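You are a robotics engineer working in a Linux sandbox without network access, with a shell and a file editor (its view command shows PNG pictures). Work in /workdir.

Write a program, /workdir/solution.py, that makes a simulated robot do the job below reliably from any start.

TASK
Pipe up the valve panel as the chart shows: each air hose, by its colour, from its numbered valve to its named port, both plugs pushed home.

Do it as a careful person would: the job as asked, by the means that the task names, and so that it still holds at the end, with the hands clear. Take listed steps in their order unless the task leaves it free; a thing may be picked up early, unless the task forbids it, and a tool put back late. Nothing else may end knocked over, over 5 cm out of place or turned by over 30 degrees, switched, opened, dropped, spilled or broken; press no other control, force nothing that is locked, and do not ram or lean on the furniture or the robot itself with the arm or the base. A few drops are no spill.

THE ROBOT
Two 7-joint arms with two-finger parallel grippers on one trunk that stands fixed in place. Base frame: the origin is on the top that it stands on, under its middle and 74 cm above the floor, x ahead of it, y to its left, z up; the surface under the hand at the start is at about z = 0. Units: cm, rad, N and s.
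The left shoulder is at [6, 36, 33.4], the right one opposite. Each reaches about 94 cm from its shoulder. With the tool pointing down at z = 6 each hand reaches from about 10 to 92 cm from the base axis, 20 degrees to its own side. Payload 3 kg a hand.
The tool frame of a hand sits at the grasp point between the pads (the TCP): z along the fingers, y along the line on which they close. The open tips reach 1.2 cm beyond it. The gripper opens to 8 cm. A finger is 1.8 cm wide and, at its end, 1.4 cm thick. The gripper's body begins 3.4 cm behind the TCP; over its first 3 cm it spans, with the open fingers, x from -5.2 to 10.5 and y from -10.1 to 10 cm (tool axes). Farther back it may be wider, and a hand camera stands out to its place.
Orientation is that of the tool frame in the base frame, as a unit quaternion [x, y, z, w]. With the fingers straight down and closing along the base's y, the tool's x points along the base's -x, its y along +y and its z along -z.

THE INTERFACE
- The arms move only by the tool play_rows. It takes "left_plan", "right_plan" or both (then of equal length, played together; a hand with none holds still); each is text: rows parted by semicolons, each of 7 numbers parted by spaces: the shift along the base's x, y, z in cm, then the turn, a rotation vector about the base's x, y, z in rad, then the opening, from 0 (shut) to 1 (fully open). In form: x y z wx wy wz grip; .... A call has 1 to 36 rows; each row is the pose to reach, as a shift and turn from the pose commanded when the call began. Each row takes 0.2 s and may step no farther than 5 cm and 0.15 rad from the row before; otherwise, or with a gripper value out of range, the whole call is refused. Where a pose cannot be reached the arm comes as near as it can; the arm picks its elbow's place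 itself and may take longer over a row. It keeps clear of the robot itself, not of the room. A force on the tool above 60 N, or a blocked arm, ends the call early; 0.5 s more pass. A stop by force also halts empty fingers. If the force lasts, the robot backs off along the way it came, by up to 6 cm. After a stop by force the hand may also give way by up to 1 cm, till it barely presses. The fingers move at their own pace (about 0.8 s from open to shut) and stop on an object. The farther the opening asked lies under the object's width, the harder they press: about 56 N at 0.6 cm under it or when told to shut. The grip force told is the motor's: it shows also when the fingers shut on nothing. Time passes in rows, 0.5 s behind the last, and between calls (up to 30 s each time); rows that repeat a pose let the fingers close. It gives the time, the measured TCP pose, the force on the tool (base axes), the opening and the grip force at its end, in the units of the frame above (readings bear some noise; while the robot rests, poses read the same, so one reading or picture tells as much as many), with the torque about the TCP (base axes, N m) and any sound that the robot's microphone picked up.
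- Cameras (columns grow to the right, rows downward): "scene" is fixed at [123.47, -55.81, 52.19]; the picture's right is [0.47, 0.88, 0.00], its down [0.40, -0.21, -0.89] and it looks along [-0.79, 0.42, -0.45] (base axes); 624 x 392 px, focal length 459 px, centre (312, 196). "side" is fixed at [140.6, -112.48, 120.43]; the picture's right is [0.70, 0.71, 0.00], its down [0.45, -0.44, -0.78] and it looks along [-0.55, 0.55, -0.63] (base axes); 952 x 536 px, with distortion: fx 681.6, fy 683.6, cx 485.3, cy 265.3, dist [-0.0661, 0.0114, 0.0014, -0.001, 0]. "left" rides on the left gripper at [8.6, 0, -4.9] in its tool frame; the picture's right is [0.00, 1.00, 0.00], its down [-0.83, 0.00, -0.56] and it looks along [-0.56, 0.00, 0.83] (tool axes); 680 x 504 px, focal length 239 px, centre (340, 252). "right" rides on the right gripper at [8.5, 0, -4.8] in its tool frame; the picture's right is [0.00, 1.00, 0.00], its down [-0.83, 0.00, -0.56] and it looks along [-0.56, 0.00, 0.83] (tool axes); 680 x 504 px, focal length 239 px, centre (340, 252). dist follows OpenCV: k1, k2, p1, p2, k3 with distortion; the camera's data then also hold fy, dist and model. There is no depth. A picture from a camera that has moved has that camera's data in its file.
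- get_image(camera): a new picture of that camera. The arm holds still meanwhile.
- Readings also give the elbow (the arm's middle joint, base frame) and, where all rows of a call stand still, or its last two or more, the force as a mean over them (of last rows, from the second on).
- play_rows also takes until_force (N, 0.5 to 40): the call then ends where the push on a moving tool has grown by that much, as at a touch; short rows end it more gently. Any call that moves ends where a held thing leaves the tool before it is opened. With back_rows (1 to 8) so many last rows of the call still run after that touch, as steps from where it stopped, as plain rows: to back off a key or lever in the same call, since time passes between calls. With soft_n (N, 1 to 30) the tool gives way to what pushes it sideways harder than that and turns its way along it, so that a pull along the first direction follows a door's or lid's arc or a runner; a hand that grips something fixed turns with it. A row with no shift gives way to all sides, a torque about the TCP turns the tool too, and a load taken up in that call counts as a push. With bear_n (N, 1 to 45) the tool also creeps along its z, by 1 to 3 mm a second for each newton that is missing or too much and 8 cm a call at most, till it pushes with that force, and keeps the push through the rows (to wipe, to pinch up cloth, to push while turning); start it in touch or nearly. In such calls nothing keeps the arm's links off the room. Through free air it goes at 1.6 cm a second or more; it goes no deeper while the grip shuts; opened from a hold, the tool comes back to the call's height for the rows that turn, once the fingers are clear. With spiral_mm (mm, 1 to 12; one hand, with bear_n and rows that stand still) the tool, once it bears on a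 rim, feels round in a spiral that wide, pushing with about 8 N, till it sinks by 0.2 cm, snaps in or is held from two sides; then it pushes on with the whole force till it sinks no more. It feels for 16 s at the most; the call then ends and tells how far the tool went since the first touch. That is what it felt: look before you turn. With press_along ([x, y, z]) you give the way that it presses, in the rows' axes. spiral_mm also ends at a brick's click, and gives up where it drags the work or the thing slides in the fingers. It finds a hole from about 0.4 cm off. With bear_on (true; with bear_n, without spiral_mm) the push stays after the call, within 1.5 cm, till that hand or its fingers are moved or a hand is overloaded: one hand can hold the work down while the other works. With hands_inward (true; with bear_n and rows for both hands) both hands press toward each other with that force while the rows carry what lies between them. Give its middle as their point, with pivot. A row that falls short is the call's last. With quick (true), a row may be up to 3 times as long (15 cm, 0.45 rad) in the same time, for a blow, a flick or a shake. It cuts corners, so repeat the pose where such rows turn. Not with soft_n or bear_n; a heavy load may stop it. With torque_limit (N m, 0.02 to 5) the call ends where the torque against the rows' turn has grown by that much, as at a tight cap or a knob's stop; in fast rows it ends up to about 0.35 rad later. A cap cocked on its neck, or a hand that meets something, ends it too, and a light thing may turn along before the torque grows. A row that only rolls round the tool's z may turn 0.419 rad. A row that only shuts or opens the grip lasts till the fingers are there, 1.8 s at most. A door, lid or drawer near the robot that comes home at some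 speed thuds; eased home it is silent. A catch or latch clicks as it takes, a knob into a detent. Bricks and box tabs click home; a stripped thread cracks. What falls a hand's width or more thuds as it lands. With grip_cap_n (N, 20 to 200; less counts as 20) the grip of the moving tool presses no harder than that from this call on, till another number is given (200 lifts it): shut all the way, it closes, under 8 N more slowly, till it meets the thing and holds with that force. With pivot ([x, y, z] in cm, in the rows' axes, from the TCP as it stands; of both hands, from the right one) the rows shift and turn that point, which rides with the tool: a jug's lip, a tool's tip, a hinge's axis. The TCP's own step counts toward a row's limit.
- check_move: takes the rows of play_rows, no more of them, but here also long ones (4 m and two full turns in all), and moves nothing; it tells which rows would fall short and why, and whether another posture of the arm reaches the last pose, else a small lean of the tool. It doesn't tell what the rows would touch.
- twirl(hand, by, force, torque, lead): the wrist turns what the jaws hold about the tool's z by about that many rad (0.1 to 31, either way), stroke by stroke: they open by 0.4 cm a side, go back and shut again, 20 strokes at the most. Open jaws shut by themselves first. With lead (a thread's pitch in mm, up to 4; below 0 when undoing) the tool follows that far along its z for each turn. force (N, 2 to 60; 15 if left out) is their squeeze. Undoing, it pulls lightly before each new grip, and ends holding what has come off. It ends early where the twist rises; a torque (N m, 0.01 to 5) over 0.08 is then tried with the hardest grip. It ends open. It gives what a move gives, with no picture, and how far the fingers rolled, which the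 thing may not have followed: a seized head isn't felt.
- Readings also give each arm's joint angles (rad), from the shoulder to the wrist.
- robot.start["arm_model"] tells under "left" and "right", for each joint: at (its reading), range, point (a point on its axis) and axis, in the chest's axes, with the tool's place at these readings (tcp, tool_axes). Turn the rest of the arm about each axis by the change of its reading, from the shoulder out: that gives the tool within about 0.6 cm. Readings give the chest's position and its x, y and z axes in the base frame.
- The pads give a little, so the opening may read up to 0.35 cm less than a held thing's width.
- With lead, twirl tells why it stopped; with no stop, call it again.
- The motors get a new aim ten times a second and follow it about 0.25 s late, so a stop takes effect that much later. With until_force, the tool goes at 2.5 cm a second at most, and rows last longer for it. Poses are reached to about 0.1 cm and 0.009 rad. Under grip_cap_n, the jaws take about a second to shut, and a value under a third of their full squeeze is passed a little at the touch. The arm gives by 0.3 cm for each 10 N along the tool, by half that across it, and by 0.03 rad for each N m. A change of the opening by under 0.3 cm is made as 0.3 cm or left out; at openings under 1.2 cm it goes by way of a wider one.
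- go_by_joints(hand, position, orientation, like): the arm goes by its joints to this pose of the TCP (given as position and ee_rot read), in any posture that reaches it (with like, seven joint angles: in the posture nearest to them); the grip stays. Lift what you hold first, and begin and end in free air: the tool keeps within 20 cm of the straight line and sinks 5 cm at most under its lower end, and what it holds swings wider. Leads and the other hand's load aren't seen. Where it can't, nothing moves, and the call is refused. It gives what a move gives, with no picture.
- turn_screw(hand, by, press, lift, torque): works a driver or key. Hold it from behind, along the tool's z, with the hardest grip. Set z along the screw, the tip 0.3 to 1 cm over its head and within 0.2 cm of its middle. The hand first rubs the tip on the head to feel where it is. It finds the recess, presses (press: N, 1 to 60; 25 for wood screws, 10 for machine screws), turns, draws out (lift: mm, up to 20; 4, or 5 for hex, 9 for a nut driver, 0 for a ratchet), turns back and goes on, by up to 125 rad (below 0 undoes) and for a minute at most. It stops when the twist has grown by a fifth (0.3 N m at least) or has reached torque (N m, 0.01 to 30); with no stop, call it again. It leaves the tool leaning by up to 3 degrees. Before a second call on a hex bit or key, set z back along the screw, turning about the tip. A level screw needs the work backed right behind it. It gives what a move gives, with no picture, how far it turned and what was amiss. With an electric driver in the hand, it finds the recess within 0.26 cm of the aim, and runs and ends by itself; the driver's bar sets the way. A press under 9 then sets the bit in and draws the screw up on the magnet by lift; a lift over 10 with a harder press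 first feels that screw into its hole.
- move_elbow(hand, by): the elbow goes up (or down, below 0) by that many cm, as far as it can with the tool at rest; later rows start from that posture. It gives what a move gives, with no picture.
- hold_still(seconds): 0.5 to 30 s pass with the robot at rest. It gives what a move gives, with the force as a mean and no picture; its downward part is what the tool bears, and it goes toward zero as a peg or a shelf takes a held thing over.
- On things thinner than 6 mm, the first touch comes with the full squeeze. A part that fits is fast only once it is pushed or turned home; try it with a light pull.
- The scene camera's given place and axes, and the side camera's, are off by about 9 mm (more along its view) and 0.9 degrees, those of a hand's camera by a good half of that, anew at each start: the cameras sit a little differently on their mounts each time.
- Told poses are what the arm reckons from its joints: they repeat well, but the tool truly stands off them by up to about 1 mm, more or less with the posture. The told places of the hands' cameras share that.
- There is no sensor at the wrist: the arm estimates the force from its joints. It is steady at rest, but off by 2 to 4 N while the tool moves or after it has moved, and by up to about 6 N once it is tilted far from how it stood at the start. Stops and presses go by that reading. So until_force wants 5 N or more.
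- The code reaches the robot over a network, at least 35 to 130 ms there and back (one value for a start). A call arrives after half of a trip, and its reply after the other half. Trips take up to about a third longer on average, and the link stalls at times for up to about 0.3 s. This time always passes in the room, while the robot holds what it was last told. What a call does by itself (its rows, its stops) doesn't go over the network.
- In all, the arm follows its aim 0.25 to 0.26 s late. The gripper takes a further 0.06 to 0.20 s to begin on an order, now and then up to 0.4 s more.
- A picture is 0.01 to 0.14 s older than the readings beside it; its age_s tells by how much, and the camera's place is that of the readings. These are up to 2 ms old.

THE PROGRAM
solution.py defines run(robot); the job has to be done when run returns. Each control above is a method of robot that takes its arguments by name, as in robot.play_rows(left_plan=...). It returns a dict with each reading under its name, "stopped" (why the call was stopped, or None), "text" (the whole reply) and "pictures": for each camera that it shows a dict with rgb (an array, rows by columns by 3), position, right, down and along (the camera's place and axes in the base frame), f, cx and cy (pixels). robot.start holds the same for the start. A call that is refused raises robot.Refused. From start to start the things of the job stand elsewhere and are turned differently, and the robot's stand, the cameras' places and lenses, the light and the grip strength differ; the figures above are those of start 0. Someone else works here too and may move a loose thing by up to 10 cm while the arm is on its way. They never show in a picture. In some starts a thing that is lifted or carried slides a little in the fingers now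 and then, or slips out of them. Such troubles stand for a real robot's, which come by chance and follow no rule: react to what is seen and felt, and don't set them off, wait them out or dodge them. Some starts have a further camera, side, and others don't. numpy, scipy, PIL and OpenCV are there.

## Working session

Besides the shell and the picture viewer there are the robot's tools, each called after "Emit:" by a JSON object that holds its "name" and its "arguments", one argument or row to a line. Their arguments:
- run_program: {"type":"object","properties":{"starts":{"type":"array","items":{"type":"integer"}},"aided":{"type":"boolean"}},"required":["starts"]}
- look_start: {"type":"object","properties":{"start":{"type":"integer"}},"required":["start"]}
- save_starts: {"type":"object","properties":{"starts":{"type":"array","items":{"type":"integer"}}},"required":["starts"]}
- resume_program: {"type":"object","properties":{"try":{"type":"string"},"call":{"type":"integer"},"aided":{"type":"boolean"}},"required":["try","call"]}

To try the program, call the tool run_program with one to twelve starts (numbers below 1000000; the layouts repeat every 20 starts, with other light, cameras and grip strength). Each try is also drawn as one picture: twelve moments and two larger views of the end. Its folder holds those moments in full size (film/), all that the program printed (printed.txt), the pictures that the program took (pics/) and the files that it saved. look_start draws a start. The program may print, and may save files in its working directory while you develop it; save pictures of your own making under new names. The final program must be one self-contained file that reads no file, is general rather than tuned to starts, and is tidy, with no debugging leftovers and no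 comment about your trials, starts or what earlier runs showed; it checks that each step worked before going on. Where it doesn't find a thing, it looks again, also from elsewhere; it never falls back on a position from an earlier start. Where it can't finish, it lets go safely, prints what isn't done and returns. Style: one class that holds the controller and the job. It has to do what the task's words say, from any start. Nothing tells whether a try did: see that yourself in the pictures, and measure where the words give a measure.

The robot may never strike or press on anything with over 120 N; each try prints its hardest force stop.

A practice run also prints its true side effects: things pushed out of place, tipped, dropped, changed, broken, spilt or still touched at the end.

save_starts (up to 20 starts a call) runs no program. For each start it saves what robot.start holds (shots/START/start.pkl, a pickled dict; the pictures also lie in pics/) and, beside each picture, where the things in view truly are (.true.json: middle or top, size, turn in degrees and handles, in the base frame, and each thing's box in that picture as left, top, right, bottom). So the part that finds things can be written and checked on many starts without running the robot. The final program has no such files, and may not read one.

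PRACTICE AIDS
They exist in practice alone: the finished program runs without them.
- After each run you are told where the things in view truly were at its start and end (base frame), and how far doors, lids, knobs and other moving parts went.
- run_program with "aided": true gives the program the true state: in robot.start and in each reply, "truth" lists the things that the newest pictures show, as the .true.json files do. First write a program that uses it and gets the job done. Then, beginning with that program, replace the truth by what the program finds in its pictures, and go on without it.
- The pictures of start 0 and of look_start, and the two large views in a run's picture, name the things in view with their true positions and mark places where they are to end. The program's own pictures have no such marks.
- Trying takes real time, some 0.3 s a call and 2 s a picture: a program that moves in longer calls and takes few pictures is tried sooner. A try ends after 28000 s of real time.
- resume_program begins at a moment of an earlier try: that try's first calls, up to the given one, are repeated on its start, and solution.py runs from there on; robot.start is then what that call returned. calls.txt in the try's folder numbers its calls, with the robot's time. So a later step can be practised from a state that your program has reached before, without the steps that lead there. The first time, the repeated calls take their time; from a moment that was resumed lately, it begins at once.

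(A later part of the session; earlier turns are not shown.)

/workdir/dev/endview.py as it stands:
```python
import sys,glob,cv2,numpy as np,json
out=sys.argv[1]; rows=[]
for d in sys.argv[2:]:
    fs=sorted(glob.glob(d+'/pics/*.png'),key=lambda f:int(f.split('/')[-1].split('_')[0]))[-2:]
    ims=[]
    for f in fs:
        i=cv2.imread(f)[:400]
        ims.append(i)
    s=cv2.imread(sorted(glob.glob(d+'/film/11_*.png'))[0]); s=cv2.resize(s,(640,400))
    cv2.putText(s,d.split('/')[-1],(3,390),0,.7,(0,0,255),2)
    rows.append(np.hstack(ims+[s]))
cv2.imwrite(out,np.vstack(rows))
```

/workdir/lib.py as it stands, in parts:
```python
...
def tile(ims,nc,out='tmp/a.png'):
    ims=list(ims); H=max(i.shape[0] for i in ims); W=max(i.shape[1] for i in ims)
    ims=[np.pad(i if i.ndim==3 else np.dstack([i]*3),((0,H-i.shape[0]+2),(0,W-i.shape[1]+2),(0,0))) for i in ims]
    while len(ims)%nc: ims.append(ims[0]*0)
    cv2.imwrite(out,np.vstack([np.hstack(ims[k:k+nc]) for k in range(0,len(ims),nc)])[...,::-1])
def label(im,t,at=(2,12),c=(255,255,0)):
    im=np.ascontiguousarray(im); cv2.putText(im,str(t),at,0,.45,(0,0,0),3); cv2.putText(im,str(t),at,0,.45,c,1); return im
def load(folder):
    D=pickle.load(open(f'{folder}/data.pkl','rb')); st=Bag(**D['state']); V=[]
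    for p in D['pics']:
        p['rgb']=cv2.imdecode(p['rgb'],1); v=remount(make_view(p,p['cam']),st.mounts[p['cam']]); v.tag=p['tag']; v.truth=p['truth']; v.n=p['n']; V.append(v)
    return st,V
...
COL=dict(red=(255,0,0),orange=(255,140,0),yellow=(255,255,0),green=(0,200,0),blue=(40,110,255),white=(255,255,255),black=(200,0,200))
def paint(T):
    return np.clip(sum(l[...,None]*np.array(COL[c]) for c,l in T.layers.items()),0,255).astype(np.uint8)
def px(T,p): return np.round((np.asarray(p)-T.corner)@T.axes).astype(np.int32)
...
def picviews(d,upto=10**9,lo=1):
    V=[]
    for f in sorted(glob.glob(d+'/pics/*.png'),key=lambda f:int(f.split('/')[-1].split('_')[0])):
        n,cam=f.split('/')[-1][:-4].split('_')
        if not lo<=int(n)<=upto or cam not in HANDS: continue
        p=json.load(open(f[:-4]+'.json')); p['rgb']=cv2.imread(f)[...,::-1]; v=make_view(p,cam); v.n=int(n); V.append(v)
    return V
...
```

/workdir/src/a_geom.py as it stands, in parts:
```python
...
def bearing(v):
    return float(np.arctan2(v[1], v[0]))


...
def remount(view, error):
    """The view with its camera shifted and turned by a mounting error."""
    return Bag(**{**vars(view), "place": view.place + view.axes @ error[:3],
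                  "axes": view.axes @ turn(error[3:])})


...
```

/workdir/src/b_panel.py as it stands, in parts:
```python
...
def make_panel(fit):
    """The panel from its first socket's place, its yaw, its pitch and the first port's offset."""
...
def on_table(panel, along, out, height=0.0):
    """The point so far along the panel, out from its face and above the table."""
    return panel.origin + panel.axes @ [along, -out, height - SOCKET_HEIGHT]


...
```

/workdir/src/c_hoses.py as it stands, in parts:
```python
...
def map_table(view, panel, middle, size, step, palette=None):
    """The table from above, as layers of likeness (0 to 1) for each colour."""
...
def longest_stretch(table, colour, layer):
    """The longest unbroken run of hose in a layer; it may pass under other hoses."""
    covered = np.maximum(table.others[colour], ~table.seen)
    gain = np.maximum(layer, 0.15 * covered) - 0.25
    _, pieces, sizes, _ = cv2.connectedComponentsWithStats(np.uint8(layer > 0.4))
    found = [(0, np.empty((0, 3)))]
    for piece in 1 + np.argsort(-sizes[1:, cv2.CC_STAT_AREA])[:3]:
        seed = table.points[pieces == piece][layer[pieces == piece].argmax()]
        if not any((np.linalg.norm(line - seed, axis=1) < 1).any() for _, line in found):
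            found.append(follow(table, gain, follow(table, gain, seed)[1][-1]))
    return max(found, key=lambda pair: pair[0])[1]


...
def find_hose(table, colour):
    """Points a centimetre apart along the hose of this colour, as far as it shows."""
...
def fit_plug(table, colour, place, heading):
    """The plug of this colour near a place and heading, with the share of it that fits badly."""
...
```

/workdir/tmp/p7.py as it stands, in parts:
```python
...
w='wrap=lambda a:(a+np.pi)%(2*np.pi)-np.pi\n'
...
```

Emit:
{"name": "run_program", "arguments": {
  "starts": [200,201,202,203,204,205,206,207,208,209,210,211],
  "aided": true
}}

```text
start 200: the program ran to its end; ended at 93 s after 55 calls; force stops 0; side effects: none; picture: runs/021_start200/film.png
truly, at the start (base frame, cm): blue air hose middle [56.5, -13.8, 0.4]; blue hose plug middle [28.4, -7.2, 1.3], turned 89.0 degrees; blue hose plug middle [85.6, -17.1, 0.7], turned 41.0 degrees; red air hose middle [42.5, -22.4, 0.3]; red hose plug middle [11.4, -16.2, 0.7], turned -172.0 degrees; red hose plug middle [73.6, -28.6, 0.7], turned 163.0 degrees; yellow air hose middle [40.9, 1.4, 0.3]; yellow hose plug middle [9.7, 4.9, 0.7], turned -92.0 degrees; yellow hose plug middle [72.0, -4.1, 0.7], turned -153.0 degrees; green air hose middle [47.2, -19.4, 0.3]; green hose plug middle [16.1, -15.9, 0.7], turned -38.0 degrees; green hose plug middle [77.7, -19.9, 0.7], turned -71.0 degrees; black air hose middle [52.4, -6.0, 0.3]; black hose plug middle [23.0, 2.3, 0.7], turned 41.0 degrees; black hose plug middle [83.8, -6.8, 0.7], turned -89.0 degrees; white air hose middle [48.1, -23.1, 0.5]
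truly, at the end (base frame, cm): blue air hose middle [56.5, -13.8, 0.4]; blue hose plug middle [28.4, -7.2, 1.3], turned 89.0 degrees; blue hose plug middle [85.6, -17.1, 0.7], turned 41.0 degrees; red air hose middle [42.5, -22.4, 0.3]; red hose plug middle [11.4, -16.2, 0.7], turned -172.0 degrees; red hose plug middle [73.6, -28.6, 0.7], turned 163.0 degrees; yellow air hose middle [40.9, 1.4, 0.3]; yellow hose plug middle [9.7, 4.9, 0.7], turned -92.0 degrees; yellow hose plug middle [72.0, -4.1, 0.7], turned -153.0 degrees; green air hose middle [47.2, -19.4, 0.3]; green hose plug middle [16.1, -15.9, 0.7], turned -38.0 degrees; green hose plug middle [77.7, -19.9, 0.7], turned -71.0 degrees; black air hose middle [52.4, -6.0, 0.3]; black hose plug middle [23.0, 2.3, 0.7], turned 41.0 degrees; black hose plug middle [83.8, -6.8, 0.7], turned -89.0 degrees; white air hose middle [48.1, -23.1, 0.5]

start 201: the program ran to its end; ended at 88 s after 56 calls; force stops 0; side effects: none; picture: runs/021_start201/film.png
truly, at the start (base frame, cm): blue air hose middle [33.5, -12.4, -0.5]; blue hose plug middle [25.5, 18.3, -0.2], turned 131.0 degrees; blue hose plug middle [41.4, -43.1, -0.2], turned -58.0 degrees; red air hose middle [23.8, -12.4, -0.4]; red hose plug middle [10.8, 15.9, -0.2], turned -80.0 degrees; red hose plug middle [33.6, -42.4, -0.2], turned 125.0 degrees; yellow air hose middle [38.9, 2.8, -0.5]; yellow hose plug middle [36.4, 34.3, -0.2], turned -44.0 degrees; yellow hose plug middle [41.4, -28.8, -0.2], turned -174.0 degrees; green air hose middle [23.4, -6.7, -0.2]; green hose plug middle [21.1, 24.0, -0.2], turned -74.0 degrees; green hose plug middle [27.3, -36.0, -0.1], turned -50.0 degrees; black air hose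 middle [33.5, -5.9, -0.4]; black hose plug middle [30.9, 25.3, -0.2], turned -14.0 degrees; black hose plug middle [38.7, -37.1, -0.2], turned -84.0 degrees; white air hose middle [19.4, -5.5, -0.5]
truly, at the end (base frame, cm): blue air hose middle [33.5, -12.4, -0.5]; blue hose plug middle [25.5, 18.3, -0.2], turned 131.0 degrees; blue hose plug middle [41.4, -43.1, -0.2], turned -58.0 degrees; red air hose middle [23.8, -12.4, -0.4]; red hose plug middle [10.8, 15.9, -0.2], turned -80.0 degrees; red hose plug middle [33.6, -42.4, -0.2], turned 125.0 degrees; yellow air hose middle [38.9, 2.8, -0.5]; yellow hose plug middle [36.4, 34.3, -0.2], turned -44.0 degrees; yellow hose plug middle [41.4, -28.8, -0.2], turned -174.0 degrees; green air hose middle [23.4, -6.7, -0.2]; green hose plug middle [21.1, 24.0, -0.2], turned -74.0 degrees; green hose plug middle [27.3, -36.0, -0.1], turned -50.0 degrees; black air hose middle [33.5, -5.9, -0.4]; black hose plug middle [30.9, 25.3, -0.2], turned -14.0 degrees; black hose plug middle [38.7, -37.1, -0.2], turned -84.0 degrees; white air hose middle [19.4, -5.5, -0.5]

start 202: the program ran to its end; ended at 91 s after 61 calls; force stops 0; side effects: none; picture: runs/021_start202/film.png
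truly, at the start (base frame, cm): blue air hose middle [35.1, 18.5, 0.4]; blue hose plug middle [45.2, 48.1, 0.6], turned -104.0 degrees; blue hose plug middle [22.5, -10.3, 0.6], turned -113.0 degrees; red air hose middle [22.2, 22.4, 0.3]; red hose plug middle [29.3, 53.2, 0.6], turned 104.0 degrees; red hose plug middle [12.8, -7.6, 0.6], turned 76.0 degrees; yellow air hose middle [37.5, 1.5, 0.3]; yellow hose plug middle [47.3, 31.6, 0.6], turned 38.0 degrees; yellow hose plug middle [27.6, -28.7, 0.6], turned 114.0 degrees; green air hose middle [30.0, 10.2, 0.3]; green hose plug middle [35.4, 41.1, 0.6], turned -13.0 degrees; green hose plug middle [23.8, -19.7, 0.6], turned -46.0 degrees; black air hose middle [37.2, 13.8, 0.7]; black hose plug middle [44.7, 43.6, 0.6], turned 75.0 degrees; black hose plug middle [34.2, -16.8, 0.6], turned 120.0 degrees; white air hose middle [19.5, 10.3, 0.5]
truly, at the end (base frame, cm): blue air hose middle [35.1, 18.5, 0.4]; blue hose plug middle [45.2, 48.1, 0.6], turned -104.0 degrees; blue hose plug middle [22.5, -10.3, 0.6], turned -113.0 degrees; red air hose middle [22.2, 22.4, 0.3]; red hose plug middle [29.3, 53.2, 0.6], turned 104.0 degrees; red hose plug middle [12.8, -7.6, 0.6], turned 76.0 degrees; yellow air hose middle [37.5, 1.5, 0.3]; yellow hose plug middle [47.3, 31.6, 0.6], turned 38.0 degrees; yellow hose plug middle [27.6, -28.7, 0.6], turned 114.0 degrees; green air hose middle [30.0, 10.2, 0.3]; green hose plug middle [35.4, 41.1, 0.6], turned -13.0 degrees; green hose plug middle [23.8, -19.7, 0.6], turned -46.0 degrees; black air hose middle [37.2, 13.8, 0.7]; black hose plug middle [44.7, 43.6, 0.6], turned 75.0 degrees; black hose plug middle [34.2, -16.8, 0.6], turned 120.0 degrees; white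 air hose middle [19.5, 10.3, 0.5]

start 203: the program ran to its end; ended at 90 s after 57 calls; force stops 0; side effects: none; picture: runs/021_start203/film.png
truly, at the start (base frame, cm): blue air hose middle [29.0, -16.5, -0.2]; blue hose plug middle [25.8, 14.0, 0.1], turned 163.0 degrees; blue hose plug middle [37.8, -46.7, 0.1], turned -11.0 degrees; red air hose middle [18.8, 10.1, -0.3]; red hose plug middle [24.1, 41.1, 0.1], turned 164.0 degrees; red hose plug middle [17.1, -21.0, 0.1], turned 168.0 degrees; yellow air hose middle [36.0, 7.3, -0.2]; yellow hose plug middle [41.4, 38.6, 0.1], turned 35.0 degrees; yellow hose plug middle [28.5, -23.4, 0.1], turned -112.0 degrees; green air hose middle [28.5, 4.3, -0.3]; green hose plug middle [32.5, 35.0, 0.1], turned -35.0 degrees; green hose plug middle [23.4, -26.5, 0.1], turned 119.0 degrees; black air hose middle [38.3, -4.4, -0.2]; black hose plug middle [35.1, 24.0, 0.1], turned -50.0 degrees; black hose plug middle [37.2, -34.0, 0.1], turned -148.0 degrees; white air hose middle [22.5, -6.2, -0.3]
truly, at the end (base frame, cm): blue air hose middle [29.0, -16.5, -0.2]; blue hose plug middle [25.8, 14.0, 0.1], turned 163.0 degrees; blue hose plug middle [37.8, -46.7, 0.1], turned -11.0 degrees; red air hose middle [18.8, 10.1, -0.3]; red hose plug middle [24.1, 41.1, 0.1], turned 164.0 degrees; red hose plug middle [17.1, -21.0, 0.1], turned 168.0 degrees; yellow air hose middle [36.0, 7.3, -0.2]; yellow hose plug middle [41.4, 38.6, 0.1], turned 35.0 degrees; yellow hose plug middle [28.5, -23.4, 0.1], turned -112.0 degrees; green air hose middle [28.5, 4.3, -0.3]; green hose plug middle [32.5, 35.0, 0.1], turned -35.0 degrees; green hose plug middle [23.4, -26.5, 0.1], turned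 119.0 degrees; black air hose middle [38.3, -4.4, -0.2]; black hose plug middle [35.1, 24.0, 0.1], turned -50.0 degrees; black hose plug middle [37.2, -34.0, 0.1], turned -148.0 degrees; white air hose middle [22.5, -6.2, -0.3]

start 204: the program ran to its end; ended at 95 s after 58 calls; force stops 0; side effects: none; picture: runs/021_start204/film.png
truly, at the start (base frame, cm): blue air hose middle [42.8, -12.0, 0.0]; blue hose plug middle [72.8, -22.4, 0.3], turned 7.0 degrees; blue hose plug middle [12.8, -1.7, 0.3], turned 79.0 degrees; red air hose middle [46.0, 4.4, 0.0]; red hose plug middle [77.4, 1.8, 0.3], turned 78.0 degrees; red hose plug middle [15.2, 11.3, 0.3], turned -53.0 degrees; yellow air hose middle [63.6, -16.5, 0.1]; yellow hose plug middle [90.9, -29.4, 0.3], turned -96.0 degrees; yellow hose plug middle [32.7, -15.1, 0.3], turned -173.0 degrees; green air hose middle [61.0, -5.6, 0.3]; green hose plug middle [90.8, -15.7, 0.3], turned 58.0 degrees; green hose plug middle [31.2, 4.6, 0.3], turned -28.0 degrees; black air hose middle [49.5, -12.7, 0.2]; black hose plug middle [80.0, -17.8, 0.3], turned -100.0 degrees; black hose plug middle [18.5, -7.6, 0.3], turned 40.0 degrees; white air hose middle [46.4, 0.3, 0.0]
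truly, at the end (base frame, cm): blue air hose middle [42.8, -12.0, 0.0]; blue hose plug middle [72.8, -22.4, 0.3], turned 7.0 degrees; blue hose plug middle [12.8, -1.7, 0.3], turned 79.0 degrees; red air hose middle [46.0, 4.4, 0.0]; red hose plug middle [77.4, 1.8, 0.3], turned 78.0 degrees; red hose plug middle [15.2, 11.3, 0.3], turned -53.0 degrees; yellow air hose middle [63.6, -16.5, 0.1]; yellow hose plug middle [90.9, -29.4, 0.3], turned -96.0 degrees; yellow hose plug middle [32.7, -15.1, 0.3], turned -173.0 degrees; green air hose middle [61.0, -5.6, 0.3]; green hose plug middle [90.8, -15.7, 0.3], turned 58.0 degrees; green hose plug middle [31.2, 4.6, 0.3], turned -28.0 degrees; black air hose middle [49.5, -12.7, 0.2]; black hose plug middle [80.0, -17.8, 0.3], turned -100.0 degrees; black hose plug middle [18.5, -7.6, 0.3], turned 40.0 degrees; white air hose middle [46.4, 0.3, 0.0]

start 205: the program ran to its end; ended at 94 s after 55 calls; force stops 0; side effects: none; picture: runs/021_start205/film.png
truly, at the start (base frame, cm): blue air hose middle [39.0, -15.0, -0.4]; blue hose plug middle [7.8, -9.9, -0.1], turned 172.0 degrees; blue hose plug middle [69.9, -21.8, -0.1], turned -114.0 degrees; red air hose middle [50.5, -32.7, -0.4]; red hose plug middle [25.4, -15.7, 0.0], turned -33.0 degrees; red hose plug middle [78.4, -34.3, -0.1], turned -82.0 degrees; yellow air hose middle [54.1, -11.2, -0.4]; yellow hose plug middle [25.1, -1.4, -0.1], turned 11.0 degrees; yellow hose plug middle [84.0, -17.7, -0.1], turned 53.0 degrees; green air hose middle [48.2, -17.2, -0.3]; green hose plug middle [17.3, -10.6, -0.1], turned 174.0 degrees; green hose plug middle [79.0, -24.6, -0.1], turned -136.0 degrees; black air hose middle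 [42.7, -4.6, -0.4]; black hose plug middle [13.5, 2.9, -0.1], turned -70.0 degrees; black hose plug middle [72.3, -8.8, -0.1], turned -89.0 degrees; white air hose middle [45.0, -23.6, -0.4]
truly, at the end (base frame, cm): blue air hose middle [39.0, -15.0, -0.4]; blue hose plug middle [7.8, -9.9, -0.1], turned 172.0 degrees; blue hose plug middle [69.9, -21.8, -0.1], turned -114.0 degrees; red air hose middle [50.5, -32.7, -0.4]; red hose plug middle [25.4, -15.7, 0.0], turned -33.0 degrees; red hose plug middle [78.4, -34.3, -0.1], turned -82.0 degrees; yellow air hose middle [54.1, -11.2, -0.4]; yellow hose plug middle [25.1, -1.4, -0.1], turned 11.0 degrees; yellow hose plug middle [84.0, -17.7, -0.1], turned 53.0 degrees; green air hose middle [48.2, -17.2, -0.3]; green hose plug middle [17.3, -10.6, -0.1], turned 174.0 degrees; green hose plug middle [79.0, -24.6, -0.1], turned -136.0 degrees; black air hose middle [42.7, -4.6, -0.4]; black hose plug middle [13.5, 2.9, -0.1], turned -70.0 degrees; black hose plug middle [72.3, -8.8, -0.1], turned -89.0 degrees; white air hose middle [45.0, -23.6, -0.4]

start 206: the program ran to its end; ended at 89 s after 56 calls; force stops 0; side effects: none; picture: runs/021_start206/film.png
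truly, at the start (base frame, cm): blue air hose middle [50.1, -12.7, 0.3]; blue hose plug middle [19.2, -11.6, 0.6], turned -122.0 degrees; blue hose plug middle [77.6, -25.3, 0.6], turned -52.0 degrees; red air hose middle [36.6, -26.6, 0.2]; red hose plug middle [10.7, -12.2, 0.6], turned -98.0 degrees; red hose plug middle [65.2, -27.0, 0.6], turned -25.0 degrees; yellow air hose middle [37.3, -0.9, 0.2]; yellow hose plug middle [67.3, -10.5, 0.6], turned -123.0 degrees; green air hose middle [57.9, -20.7, 0.2]; green hose plug middle [30.9, -12.6, 0.6], turned 56.0 degrees; green hose plug middle [87.7, -16.2, 0.6], turned 61.0 degrees; black air hose middle [55.1, -6.5, 0.4]; black hose plug middle [24.5, 1.3, 0.6], turned -111.0 degrees; black hose plug middle [86.3, -11.4, 0.6], turned 64.0 degrees; white air hose middle [41.9, -6.8, 0.8]; white hose plug middle [11.2, -2.4, 0.6], turned 122.0 degrees
truly, at the end (base frame, cm): blue air hose middle [50.1, -12.7, 0.3]; blue hose plug middle [19.2, -11.6, 0.6], turned -122.0 degrees; blue hose plug middle [77.6, -25.3, 0.6], turned -52.0 degrees; red air hose middle [36.6, -26.6, 0.2]; red hose plug middle [10.7, -12.2, 0.6], turned -98.0 degrees; red hose plug middle [65.2, -27.0, 0.6], turned -25.0 degrees; yellow air hose middle [37.3, -0.9, 0.2]; yellow hose plug middle [7.3, 9.3, 0.6], turned 3.0 degrees; yellow hose plug middle [67.3, -10.5, 0.6], turned -123.0 degrees; green air hose middle [57.9, -20.7, 0.2]; green hose plug middle [30.9, -12.6, 0.6], turned 56.0 degrees; green hose plug middle [87.7, -16.2, 0.6], turned 61.0 degrees; black air hose middle [55.1, -6.5, 0.4]; black hose plug middle [24.5, 1.3, 0.6], turned -111.0 degrees; black hose plug middle [86.3, -11.4, 0.6], turned 64.0 degrees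; white air hose middle [41.9, -6.8, 0.8]

start 207: the program ran to its end; ended at 87 s after 57 calls; force stops 0; side effects: none; picture: runs/021_start207/film.png
truly, at the start (base frame, cm): blue air hose middle [34.7, -27.2, 0.0]; blue hose plug middle [26.1, 1.1, 0.1], turned -4.0 degrees; blue hose plug middle [42.8, -56.3, 0.1], turned 157.0 degrees; red air hose middle [15.8, -6.6, -0.3]; red hose plug middle [16.0, 21.9, 0.1], turned -44.0 degrees; red hose plug middle [17.0, -36.1, 0.1], turned -6.0 degrees; yellow air hose middle [36.9, -6.4, -0.1]; yellow hose plug middle [37.6, 25.1, 0.1], turned -178.0 degrees; yellow hose plug middle [34.9, -37.9, 0.1], turned -89.0 degrees; green air hose middle [26.0, -15.2, -0.3]; green hose plug middle [21.9, 16.1, 0.1], turned -177.0 degrees; green hose plug middle [30.1, -46.4, 0.1], turned -9.0 degrees; black air hose middle [38.1, -19.9, -0.2]; black hose plug middle [34.2, 11.5, 0.1], turned 6.0 degrees; black hose plug middle [41.2, -51.4, 0.1], turned -170.0 degrees; white air hose middle [24.2, -23.5, -0.3]
truly, at the end (base frame, cm): blue air hose middle [34.7, -27.2, 0.0]; blue hose plug middle [26.1, 1.1, 0.1], turned -4.0 degrees; blue hose plug middle [42.8, -56.3, 0.1], turned 157.0 degrees; red air hose middle [15.8, -6.6, -0.3]; red hose plug middle [16.0, 21.9, 0.1], turned -44.0 degrees; red hose plug middle [17.0, -36.1, 0.1], turned -6.0 degrees; yellow air hose middle [36.9, -6.4, -0.1]; yellow hose plug middle [37.6, 25.1, 0.1], turned -178.0 degrees; yellow hose plug middle [34.9, -37.9, 0.1], turned -89.0 degrees; green air hose middle [26.0, -15.2, -0.3]; green hose plug middle [21.9, 16.1, 0.1], turned -177.0 degrees; green hose plug middle [30.1, -46.4, 0.1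], turned -9.0 degrees; black air hose middle [38.1, -19.9, -0.2]; black hose plug middle [34.2, 11.5, 0.1], turned 6.0 degrees; black hose plug middle [41.2, -51.4, 0.1], turned -170.0 degrees; white air hose middle [24.2, -23.5, -0.3]

start 208: the program ran to its end; ended at 86 s after 59 calls; force stops 0; side effects: none; picture: runs/021_start208/film.png
truly, at the start (base frame, cm): blue air hose middle [43.3, 5.7, -0.2]; blue hose plug middle [52.6, 35.8, 0.1], turned 52.0 degrees; blue hose plug middle [35.1, -24.8, 0.1], turned 31.0 degrees; red air hose middle [12.7, 7.0, -0.2]; red hose plug middle [25.4, 34.7, 0.1], turned -36.0 degrees; red hose plug middle [0.6, -21.3, 0.1], turned -31.0 degrees; yellow air hose middle [38.0, -0.1, 0.1]; yellow hose plug middle [40.0, 27.7, 0.2], turned -50.0 degrees; yellow hose plug middle [25.2, -28.5, 0.1], turned 85.0 degrees; green air hose middle [19.7, 5.5, -0.2]; green hose plug middle [35.0, 32.5, 0.1], turned 50.0 degrees; green hose plug middle [16.8, -23.4, 0.1], turned -153.0 degrees; black air hose middle [38.1, -1.9, -0.2]; black hose plug middle [44.7, 29.1, 0.1], turned 56.0 degrees; black hose plug middle [31.4, -32.9, 0.1], turned 132.0 degrees; white air hose middle [23.7, 14.9, -0.1]
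truly, at the end (base frame, cm): blue air hose middle [43.3, 5.7, -0.2]; blue hose plug middle [52.6, 35.8, 0.1], turned 52.0 degrees; blue hose plug middle [35.1, -24.8, 0.1], turned 31.0 degrees; red air hose middle [12.7, 7.0, -0.2]; red hose plug middle [25.4, 34.7, 0.1], turned -36.0 degrees; red hose plug middle [0.6, -21.3, 0.1], turned -31.0 degrees; yellow air hose middle [38.0, -0.1, 0.1]; yellow hose plug middle [40.0, 27.7, 0.2], turned -50.0 degrees; yellow hose plug middle [25.2, -28.5, 0.1], turned 85.0 degrees; green air hose middle [19.7, 5.5, -0.2]; green hose plug middle [35.0, 32.5, 0.1], turned 50.0 degrees; green hose plug middle [16.8, -23.4, 0.1], turned -153.0 degrees; black air hose middle [38.1, -1.9, -0.2]; black hose plug middle [44.7, 29.1, 0.1], turned 56.0 degrees; black hose plug middle [31.4, -32.9, 0.1], turned 132.0 degrees; white air hose middle [23.7, 14.9, -0.1]

start 209: the program ran to its end; ended at 92 s after 60 calls; force stops 0; side effects: none; picture: runs/021_start209/film.png
truly, at the start (base frame, cm): blue air hose middle [31.9, 2.5, -0.3]; blue hose plug middle [21.2, 28.0, 0.1], turned -120.0 degrees; blue hose plug middle [36.6, -27.2, 0.1], turned -142.0 degrees; red air hose middle [19.0, -6.8, -0.2]; red hose plug middle [9.2, 23.1, 0.1], turned 85.0 degrees; red hose plug middle [26.3, -36.8, 0.1], turned -5.0 degrees; yellow air hose middle [35.0, -0.6, -0.3]; yellow hose plug middle [34.7, 30.6, 0.1], turned 77.0 degrees; yellow hose plug middle [39.9, -31.0, 0.1], turned -155.0 degrees; green air hose middle [31.9, -19.8, -0.3]; green hose plug middle [24.5, 11.1, 0.1], turned 99.0 degrees; green hose plug middle [39.4, -50.5, 0.1], turned 100.0 degrees; black air hose middle [41.4,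 -7.4, -0.3]; black hose plug middle [36.6, 23.9, 0.1], turned 156.0 degrees; black hose plug middle [46.3, -38.8, 0.1], turned 97.0 degrees; white air hose middle [21.3, -9.3, -0.3]
truly, at the end (base frame, cm): blue air hose middle [31.9, 2.5, -0.3]; blue hose plug middle [21.2, 28.0, 0.1], turned -120.0 degrees; blue hose plug middle [36.6, -27.2, 0.1], turned -142.0 degrees; red air hose middle [19.0, -6.8, -0.2]; red hose plug middle [9.2, 23.1, 0.1], turned 85.0 degrees; red hose plug middle [26.3, -36.8, 0.1], turned -5.0 degrees; yellow air hose middle [35.0, -0.6, -0.3]; yellow hose plug middle [34.7, 30.6, 0.1], turned 77.0 degrees; yellow hose plug middle [39.9, -31.0, 0.1], turned -155.0 degrees; green air hose middle [31.9, -19.8, -0.3]; green hose plug middle [24.5, 11.1, 0.1], turned 99.0 degrees; green hose plug middle [39.4, -50.5, 0.1], turned 100.0 degrees; black air hose middle [41.4, -7.4, -0.3]; black hose plug middle [36.6, 23.9, 0.1], turned 156.0 degrees; black hose plug middle [46.3, -38.8, 0.1], turned 97.0 degrees; white air hose middle [21.3, -9.3, -0.3]

start 210: the program ran to its end; ended at 99 s after 59 calls; force stops 0; side effects: none; picture: runs/021_start210/film.png
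truly, at the start (base frame, cm): blue air hose middle [32.3, 18.3, -0.1]; blue hose plug middle [36.7, 49.7, 0.3], turned -179.0 degrees; blue hose plug middle [27.9, -13.1, 0.3], turned 93.0 degrees; red air hose middle [21.5, 27.9, -0.1]; red hose plug middle [32.4, 57.5, 0.3], turned -32.0 degrees; red hose plug middle [10.6, -1.8, 0.3], turned 85.0 degrees; yellow air hose middle [45.1, 24.1, 0.0]; yellow hose plug middle [47.4, 55.0, 0.3], turned -179.0 degrees; yellow hose plug middle [34.9, -5.5, 0.3], turned -112.0 degrees; green air hose middle [26.3, 10.6, 0.1]; green hose plug middle [29.4, 40.4, 0.3], turned 32.0 degrees; green hose plug middle [11.8, -16.3, 0.3], turned 138.0 degrees; black air hose middle [38.2, 9.7, -0.1]; black hose plug middle [41.7, 40.5, 0.3], turned -20.0 degrees; black hose plug middle [31.4, -20.1, 0.3], turned 30.0 degrees; white air hose middle [20.5, 23.1, 0.1]
truly, at the end (base frame, cm): blue air hose middle [32.3, 18.3, -0.1]; blue hose plug middle [36.7, 49.7, 0.3], turned -179.0 degrees; blue hose plug middle [27.9, -13.1, 0.3], turned 93.0 degrees; red air hose middle [21.5, 27.9, -0.1]; red hose plug middle [32.4, 57.5, 0.3], turned -32.0 degrees; red hose plug middle [10.6, -1.8, 0.3], turned 85.0 degrees; yellow air hose middle [45.1, 24.1, 0.0]; yellow hose plug middle [47.4, 55.0, 0.3], turned -179.0 degrees; yellow hose plug middle [34.9, -5.5, 0.3], turned -112.0 degrees; green air hose middle [26.3, 10.6, 0.1]; green hose plug middle [29.4, 40.4, 0.3], turned 32.0 degrees; green hose plug middle [11.8, -16.3, 0.3], turned 138.0 degrees; black air hose middle [38.2, 9.7, -0.1]; black hose plug middle [41.7, 40.5, 0.3], turned -20.0 degrees; black hose plug middle [31.4, -20.1, 0.3], turned 30.0 degrees; white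 air hose middle [20.5, 23.1, 0.1]

start 211: the program ran to its end; ended at 93 s after 57 calls; force stops 0; side effects: none; picture: runs/021_start211/film.png
truly, at the start (base frame, cm): blue air hose middle [35.6, -10.8, -0.4]; blue hose plug middle [5.7, -10.3, -0.2], turned -93.0 degrees; blue hose plug middle [65.7, -16.6, -0.2], turned 7.0 degrees; red air hose middle [46.6, -27.5, -0.5]; red hose plug middle [15.7, -26.3, -0.2], turned 24.0 degrees; red hose plug middle [76.3, -36.3, -0.2], turned -161.0 degrees; yellow air hose middle [41.9, -3.7, -0.5]; yellow hose plug middle [12.6, 7.7, -0.2], turned 177.0 degrees; yellow hose plug middle [72.0, -9.2, -0.2], turned -100.0 degrees; green air hose middle [50.2, -21.0, -0.5]; green hose plug middle [19.9, -13.5, -0.2], turned -146.0 degrees; green hose plug middle [81.1, -22.9, -0.2], turned -139.0 degrees; black air hose middle [51.5, -10.5, -0.5]; black hose plug middle [22.3, 1.2, -0.2], turned -96.0 degrees; black hose plug middle [81.2, -20.5, -0.2], turned 59.0 degrees; white air hose middle [44.6, -22.9, -0.3]
truly, at the end (base frame, cm): blue air hose middle [35.6, -10.8, -0.4]; blue hose plug middle [5.7, -10.3, -0.2], turned -93.0 degrees; blue hose plug middle [65.7, -16.6, -0.2], turned 7.0 degrees; red air hose middle [46.6, -27.5, -0.5]; red hose plug middle [15.7, -26.3, -0.2], turned 24.0 degrees; red hose plug middle [76.3, -36.3, -0.2], turned -161.0 degrees; yellow air hose middle [41.9, -3.7, -0.5]; yellow hose plug middle [12.6, 7.7, -0.2], turned 177.0 degrees; yellow hose plug middle [72.0, -9.2, -0.2], turned -100.0 degrees; green air hose middle [50.2, -21.0, -0.5]; green hose plug middle [19.9, -13.5, -0.2], turned -146.0 degrees; green hose plug middle [81.1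, -22.9, -0.2], turned -139.0 degrees; black air hose middle [51.5, -10.5, -0.5]; black hose plug middle [22.3, 1.2, -0.2], turned -96.0 degrees; black hose plug middle [81.2, -20.5, -0.2], turned 59.0 degrees; white air hose middle [44.6, -22.9, -0.3]
```

```bash
cd /workdir; for d in runs/021_*; do echo -n "${d#*start} "; cat $d/front.txt; done; python3 dev/endview.py tmp/endA.png runs/017_start11{0,1,2}; python3 dev/endview.py tmp/endB.png runs/017_start11{4,5,6}; python3 dev/endview.py tmp/endC.png runs/017_start11{7,8,9}; python3 - <<'E'
import cv2,numpy as np
ims=[cv2.imread(f'/workdir/tmp/end{k}.png')[:,:1360] for k in 'ABC']
rows=[i[400*k:400*k+400] for i in ims for k in range(3)]+[ims[0][:400]*0]
cv2.imwrite('/workdir/tmp/a.png',cv2.resize(np.vstack([np.hstack(rows[k:k+2]) for k in range(0,10,2)]),None,fx=.68,fy=.68,interpolation=cv2.INTER_AREA))
E
```

```text
200 hands 2 views 12/12 chart True 2 | r 14 | l 14
201 hands 2 views 12/12 chart True 2 | r 14 | l 14
202 hands 2 views 12/12 chart True 2 | r 14 | l 14
203 hands 2 views 12/12 chart True 2 | r 14 | l 14
204 hands 2 views 12/12 chart True 2 | r 14 | l 14
205 hands 2 views 12/12 chart True 2 | r 14 | l 14
206 hands 2 views 12/12 chart True 2 | r 14 whi5:72/0.43 whi13:72/0.57 | l 14
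207 hands 2 views 12/12 chart True 2 | r 14 whi5:72/0.96 whi13:72/0.64 | l 14
208 hands 2 views 12/12 chart True 2 | r 14 whi5:72/0.51 whi13:72/0.21 | l 14 bla4:65/0.39 bla10:65/0.40
209 hands 2 views 12/12 chart True 2 | r 14 | l 14
210 hands 2 views 12/12 chart True 2 | r 14 | l 14
211 hands 2 views 12/12 chart True 2 | r 14 bla10:66/0.37 | l 14
```

View /workdir/tmp/a.png

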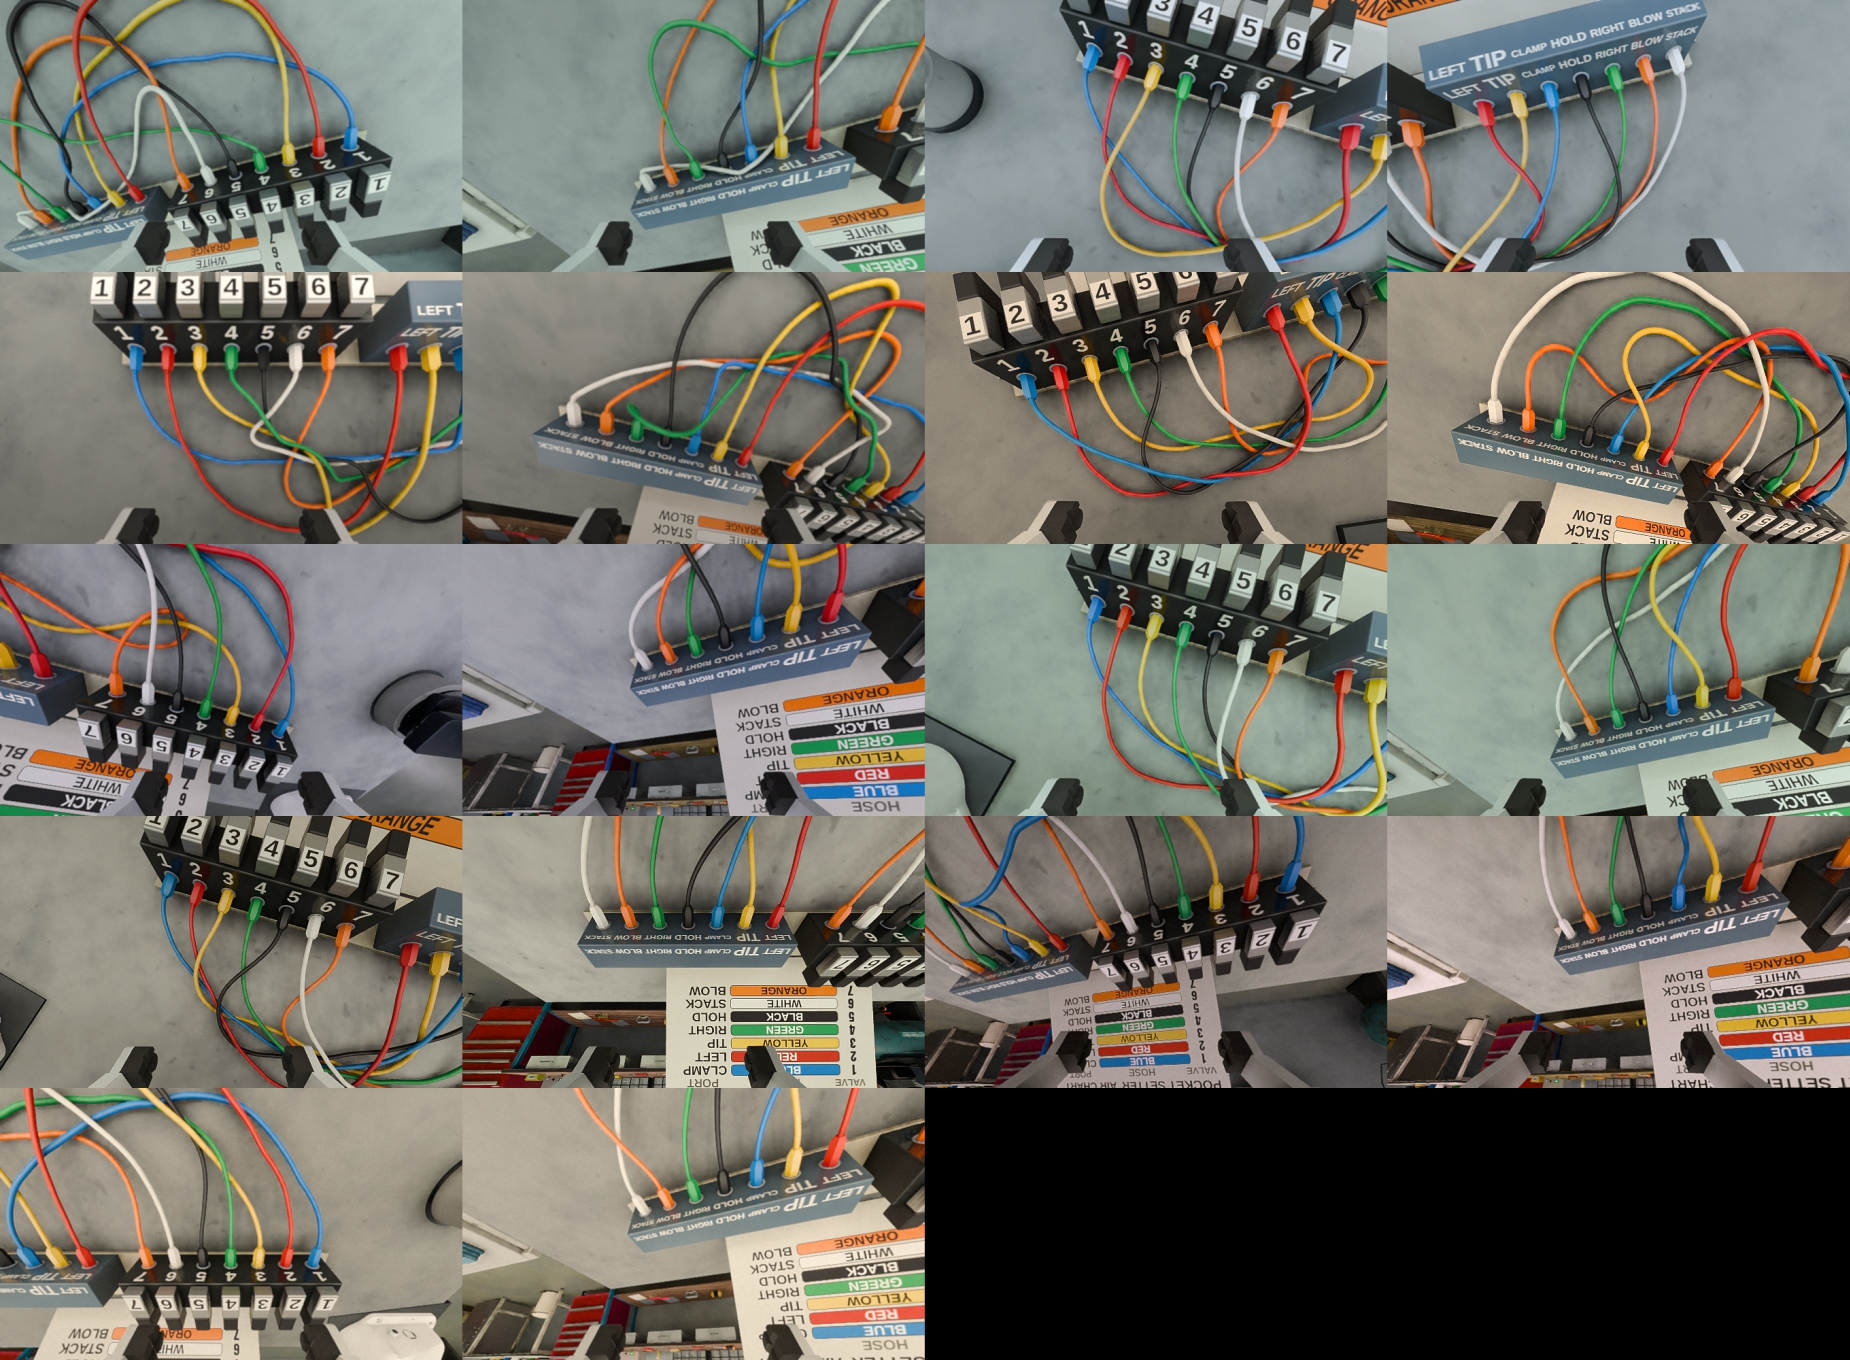

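```bash
cd /workdir && cat > tmp/u9.py <<'E'
exec(open('/workdir/lib.py').read())
ims=[]
for s in (110,112):
    v=picviews(f'runs/017_start{s}',lo=1000)[-1]; x=250 if s==110 else 130
    ims.append(cv2.resize(v.rgb[170:312,x:x+289],None,fx=3,fy=3,interpolation=cv2.INTER_CUBIC))
for s in (206,207,208):
    st,V=load(f'runs/021_start{s}'); P=st.panel; v=V[-2]
    T=map_table(v,P,on_table(P,30,22,.6),(130,64),.15); im=T.picture.copy(); L=find_hose(T,'white')
    cv2.polylines(im,[px(T,L)+[0,4]],False,(255,0,255)); ims+=[label(im,'%d %.2f'%(s,T.palette.white)),paint(T)]
tile(ims,2)
E
export OMP_NUM_THREADS=1; python3 tmp/u9.py
```

```text
(no output)
```

View /workdir/tmp/a.png

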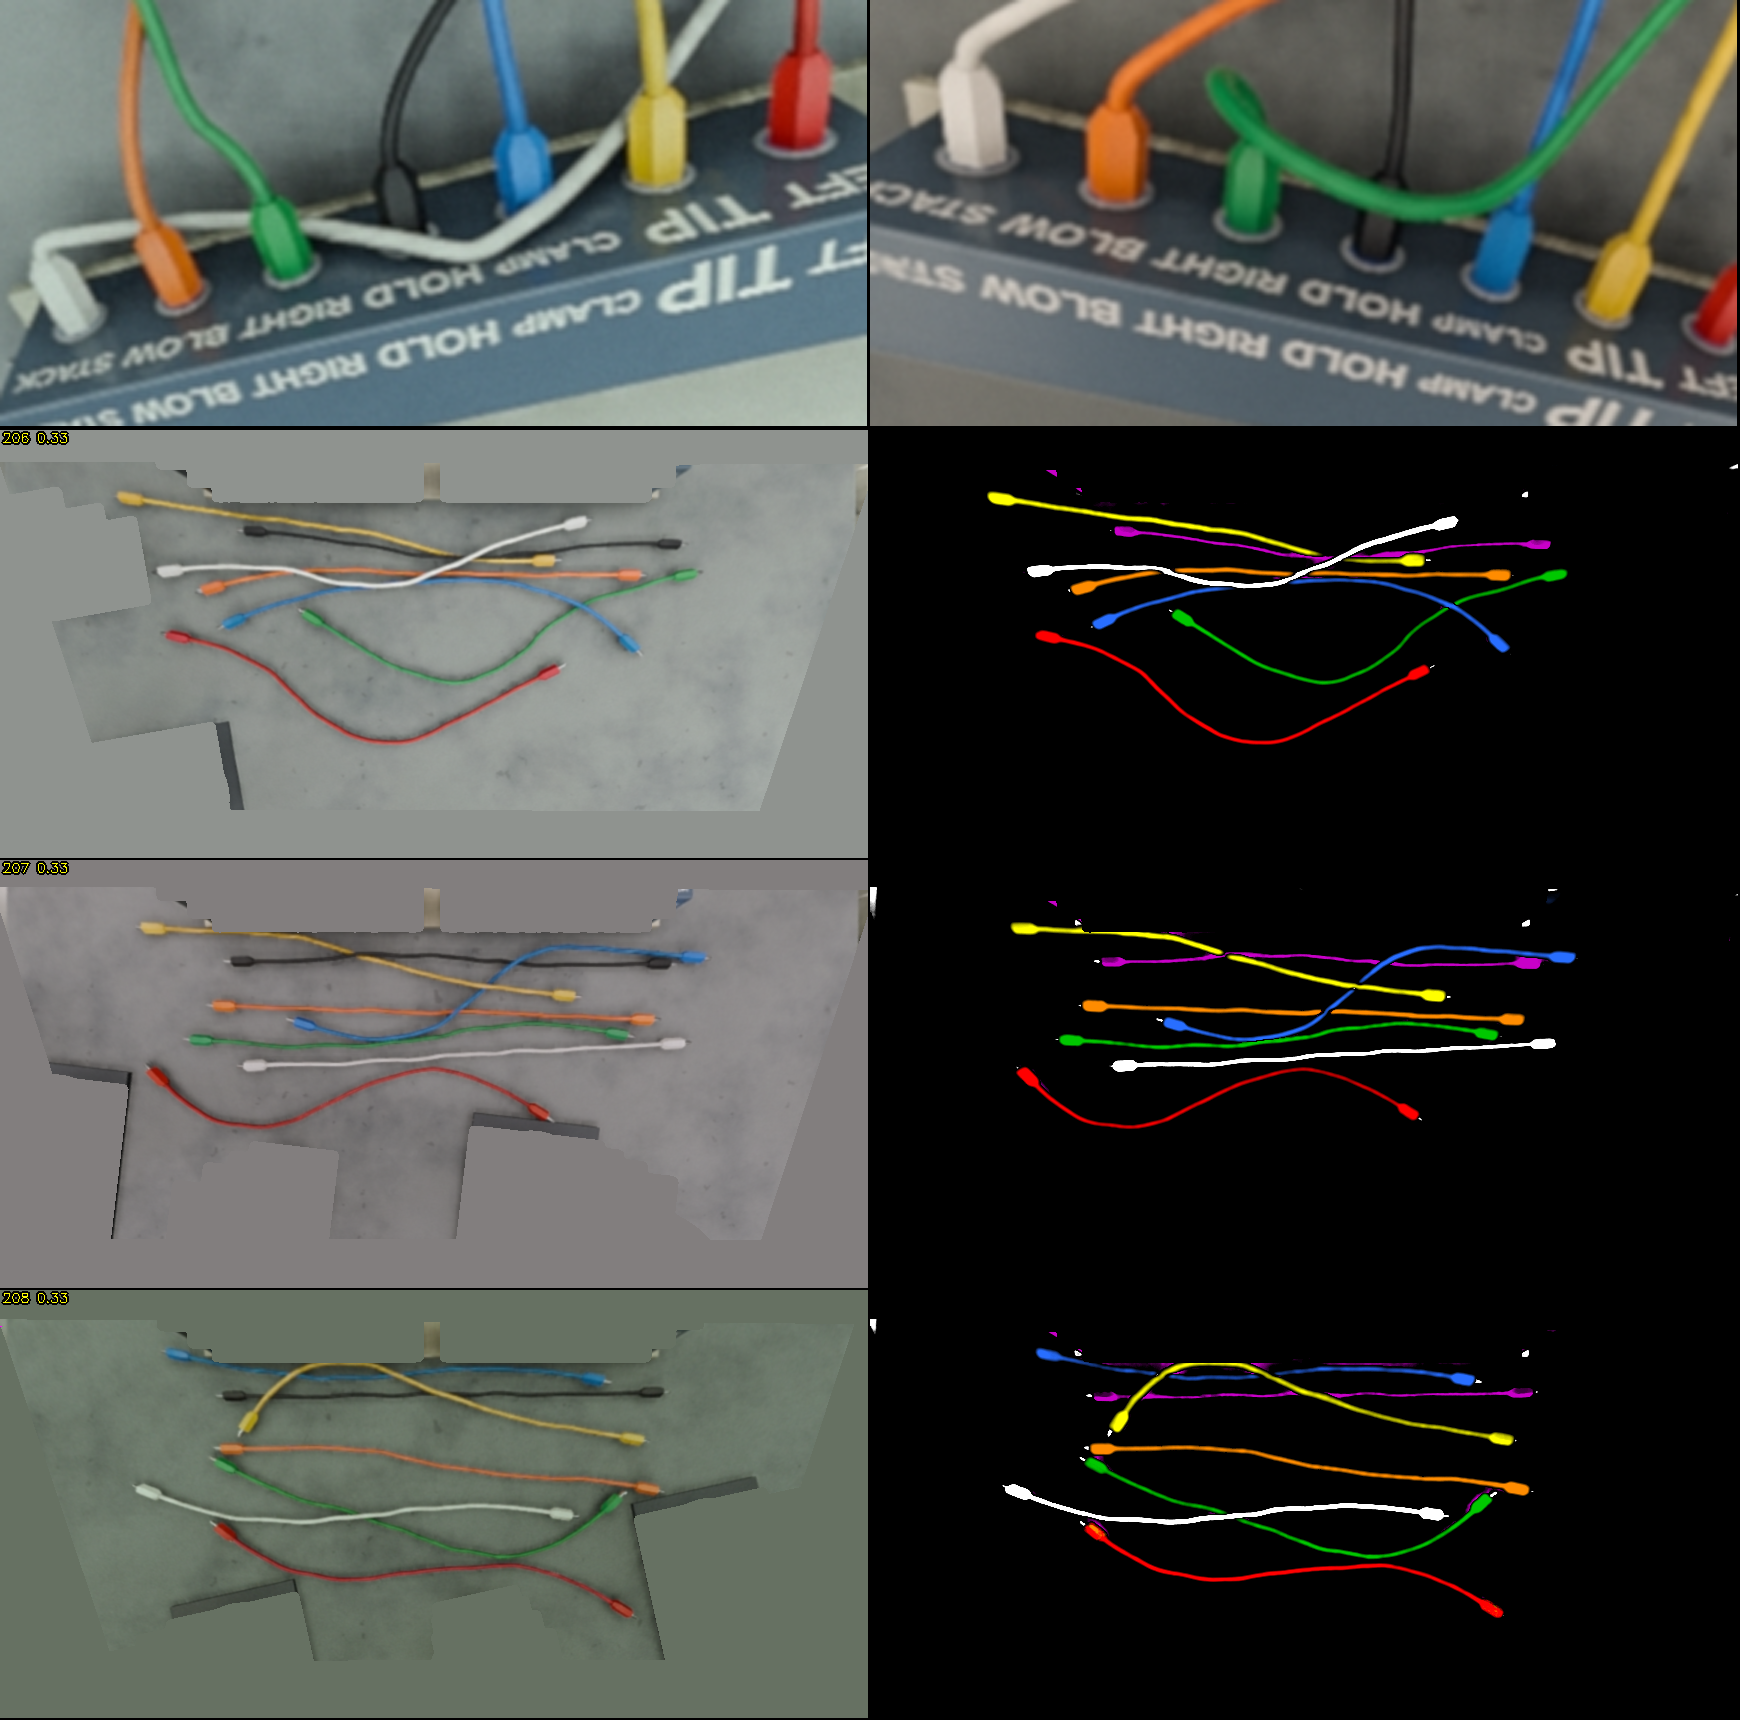

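```bash
cd /workdir && cat > tmp/u10.py <<'E'
exec(open('/workdir/lib.py').read())
for s in (206,207,208):
    st,V=load(f'runs/021_start{s}'); P=st.panel
    T=map_table(V[-2],P,on_table(P,30,22,.6),(130,64),.15); L=find_hose(T,'white'); print(s,T.seen.shape,len(L),px(T,L[[0,-1]]).tolist())
E
export OMP_NUM_THREADS=1; python3 tmp/u10.py; python3 - <<'E'
p='/workdir/src/c_hoses.py'; s=open(p).read()
old='''    gain = np.maximum(layer, 0.15 * covered) - 0.25
'''
assert old in s; open(p,'w').write(s.replace(old,old+'    gain[[0, -1]] = gain[:, [0, -1]] = -0.25\n'))
E
python3 tmp/u10.py
cat > tmp/u11.py <<'E'
# first survey of every stored run: hoses whose trace or plugs look wrong
exec(open('/workdir/lib.py').read())
import os
def check(name,P,v):
    T=map_table(v,P,on_table(P,30,22,.6),(130,64),.15); out=[]
    for c in COL:
        L=find_hose(T,c); d=[fit_plug(T,c,w[0],bearing(w[0]-w[3])).doubt for w in (L,L[::-1])] if len(L)>11 else [9,9]
        if not 58<len(L)<71 or max(d)>.4: out.append('%s:%d/%.2f/%.2f'%(c,len(L),*d))
    if out: print(name,*out,flush=True)
for d in sorted(glob.glob('runs/01[67]_start*')):
    P,M,_=pickle.load(open(d+'/panel.pkl','rb')); V=[remount(v,M[v.camera]) for v in picviews(d,120,50)]
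    for v in [v for v in V if np.linalg.norm(v.place-on_table(P,30,20,42))<4][:1]: check(d,P,v)
for f in sorted(glob.glob('runs/01[3-5]*/data.pkl')):
    st,V=load(os.path.dirname(f)); check(f,make_panel(st.panel.fit),[v for v in V if 'survey' in v.tag][0])
E
timeout 550 python3 tmp/u11.py
```

```text
206 (428, 868) 72 [[1340, 36], [1813, 36]]
207 (428, 868) 72 [[-473, 39], [-1, 37]]
208 (428, 868) 72 [[-472, 31], [1, 32]]
206 (428, 868) 67 [[161, 140], [587, 90]]
207 (428, 868) 67 [[244, 205], [683, 184]]
208 (428, 868) 68 [[575, 226], [136, 197]]
runs/017_start112 black:53/0.43/0.23
runs/015_start40/data.pkl black:24/0.33/0.49
```

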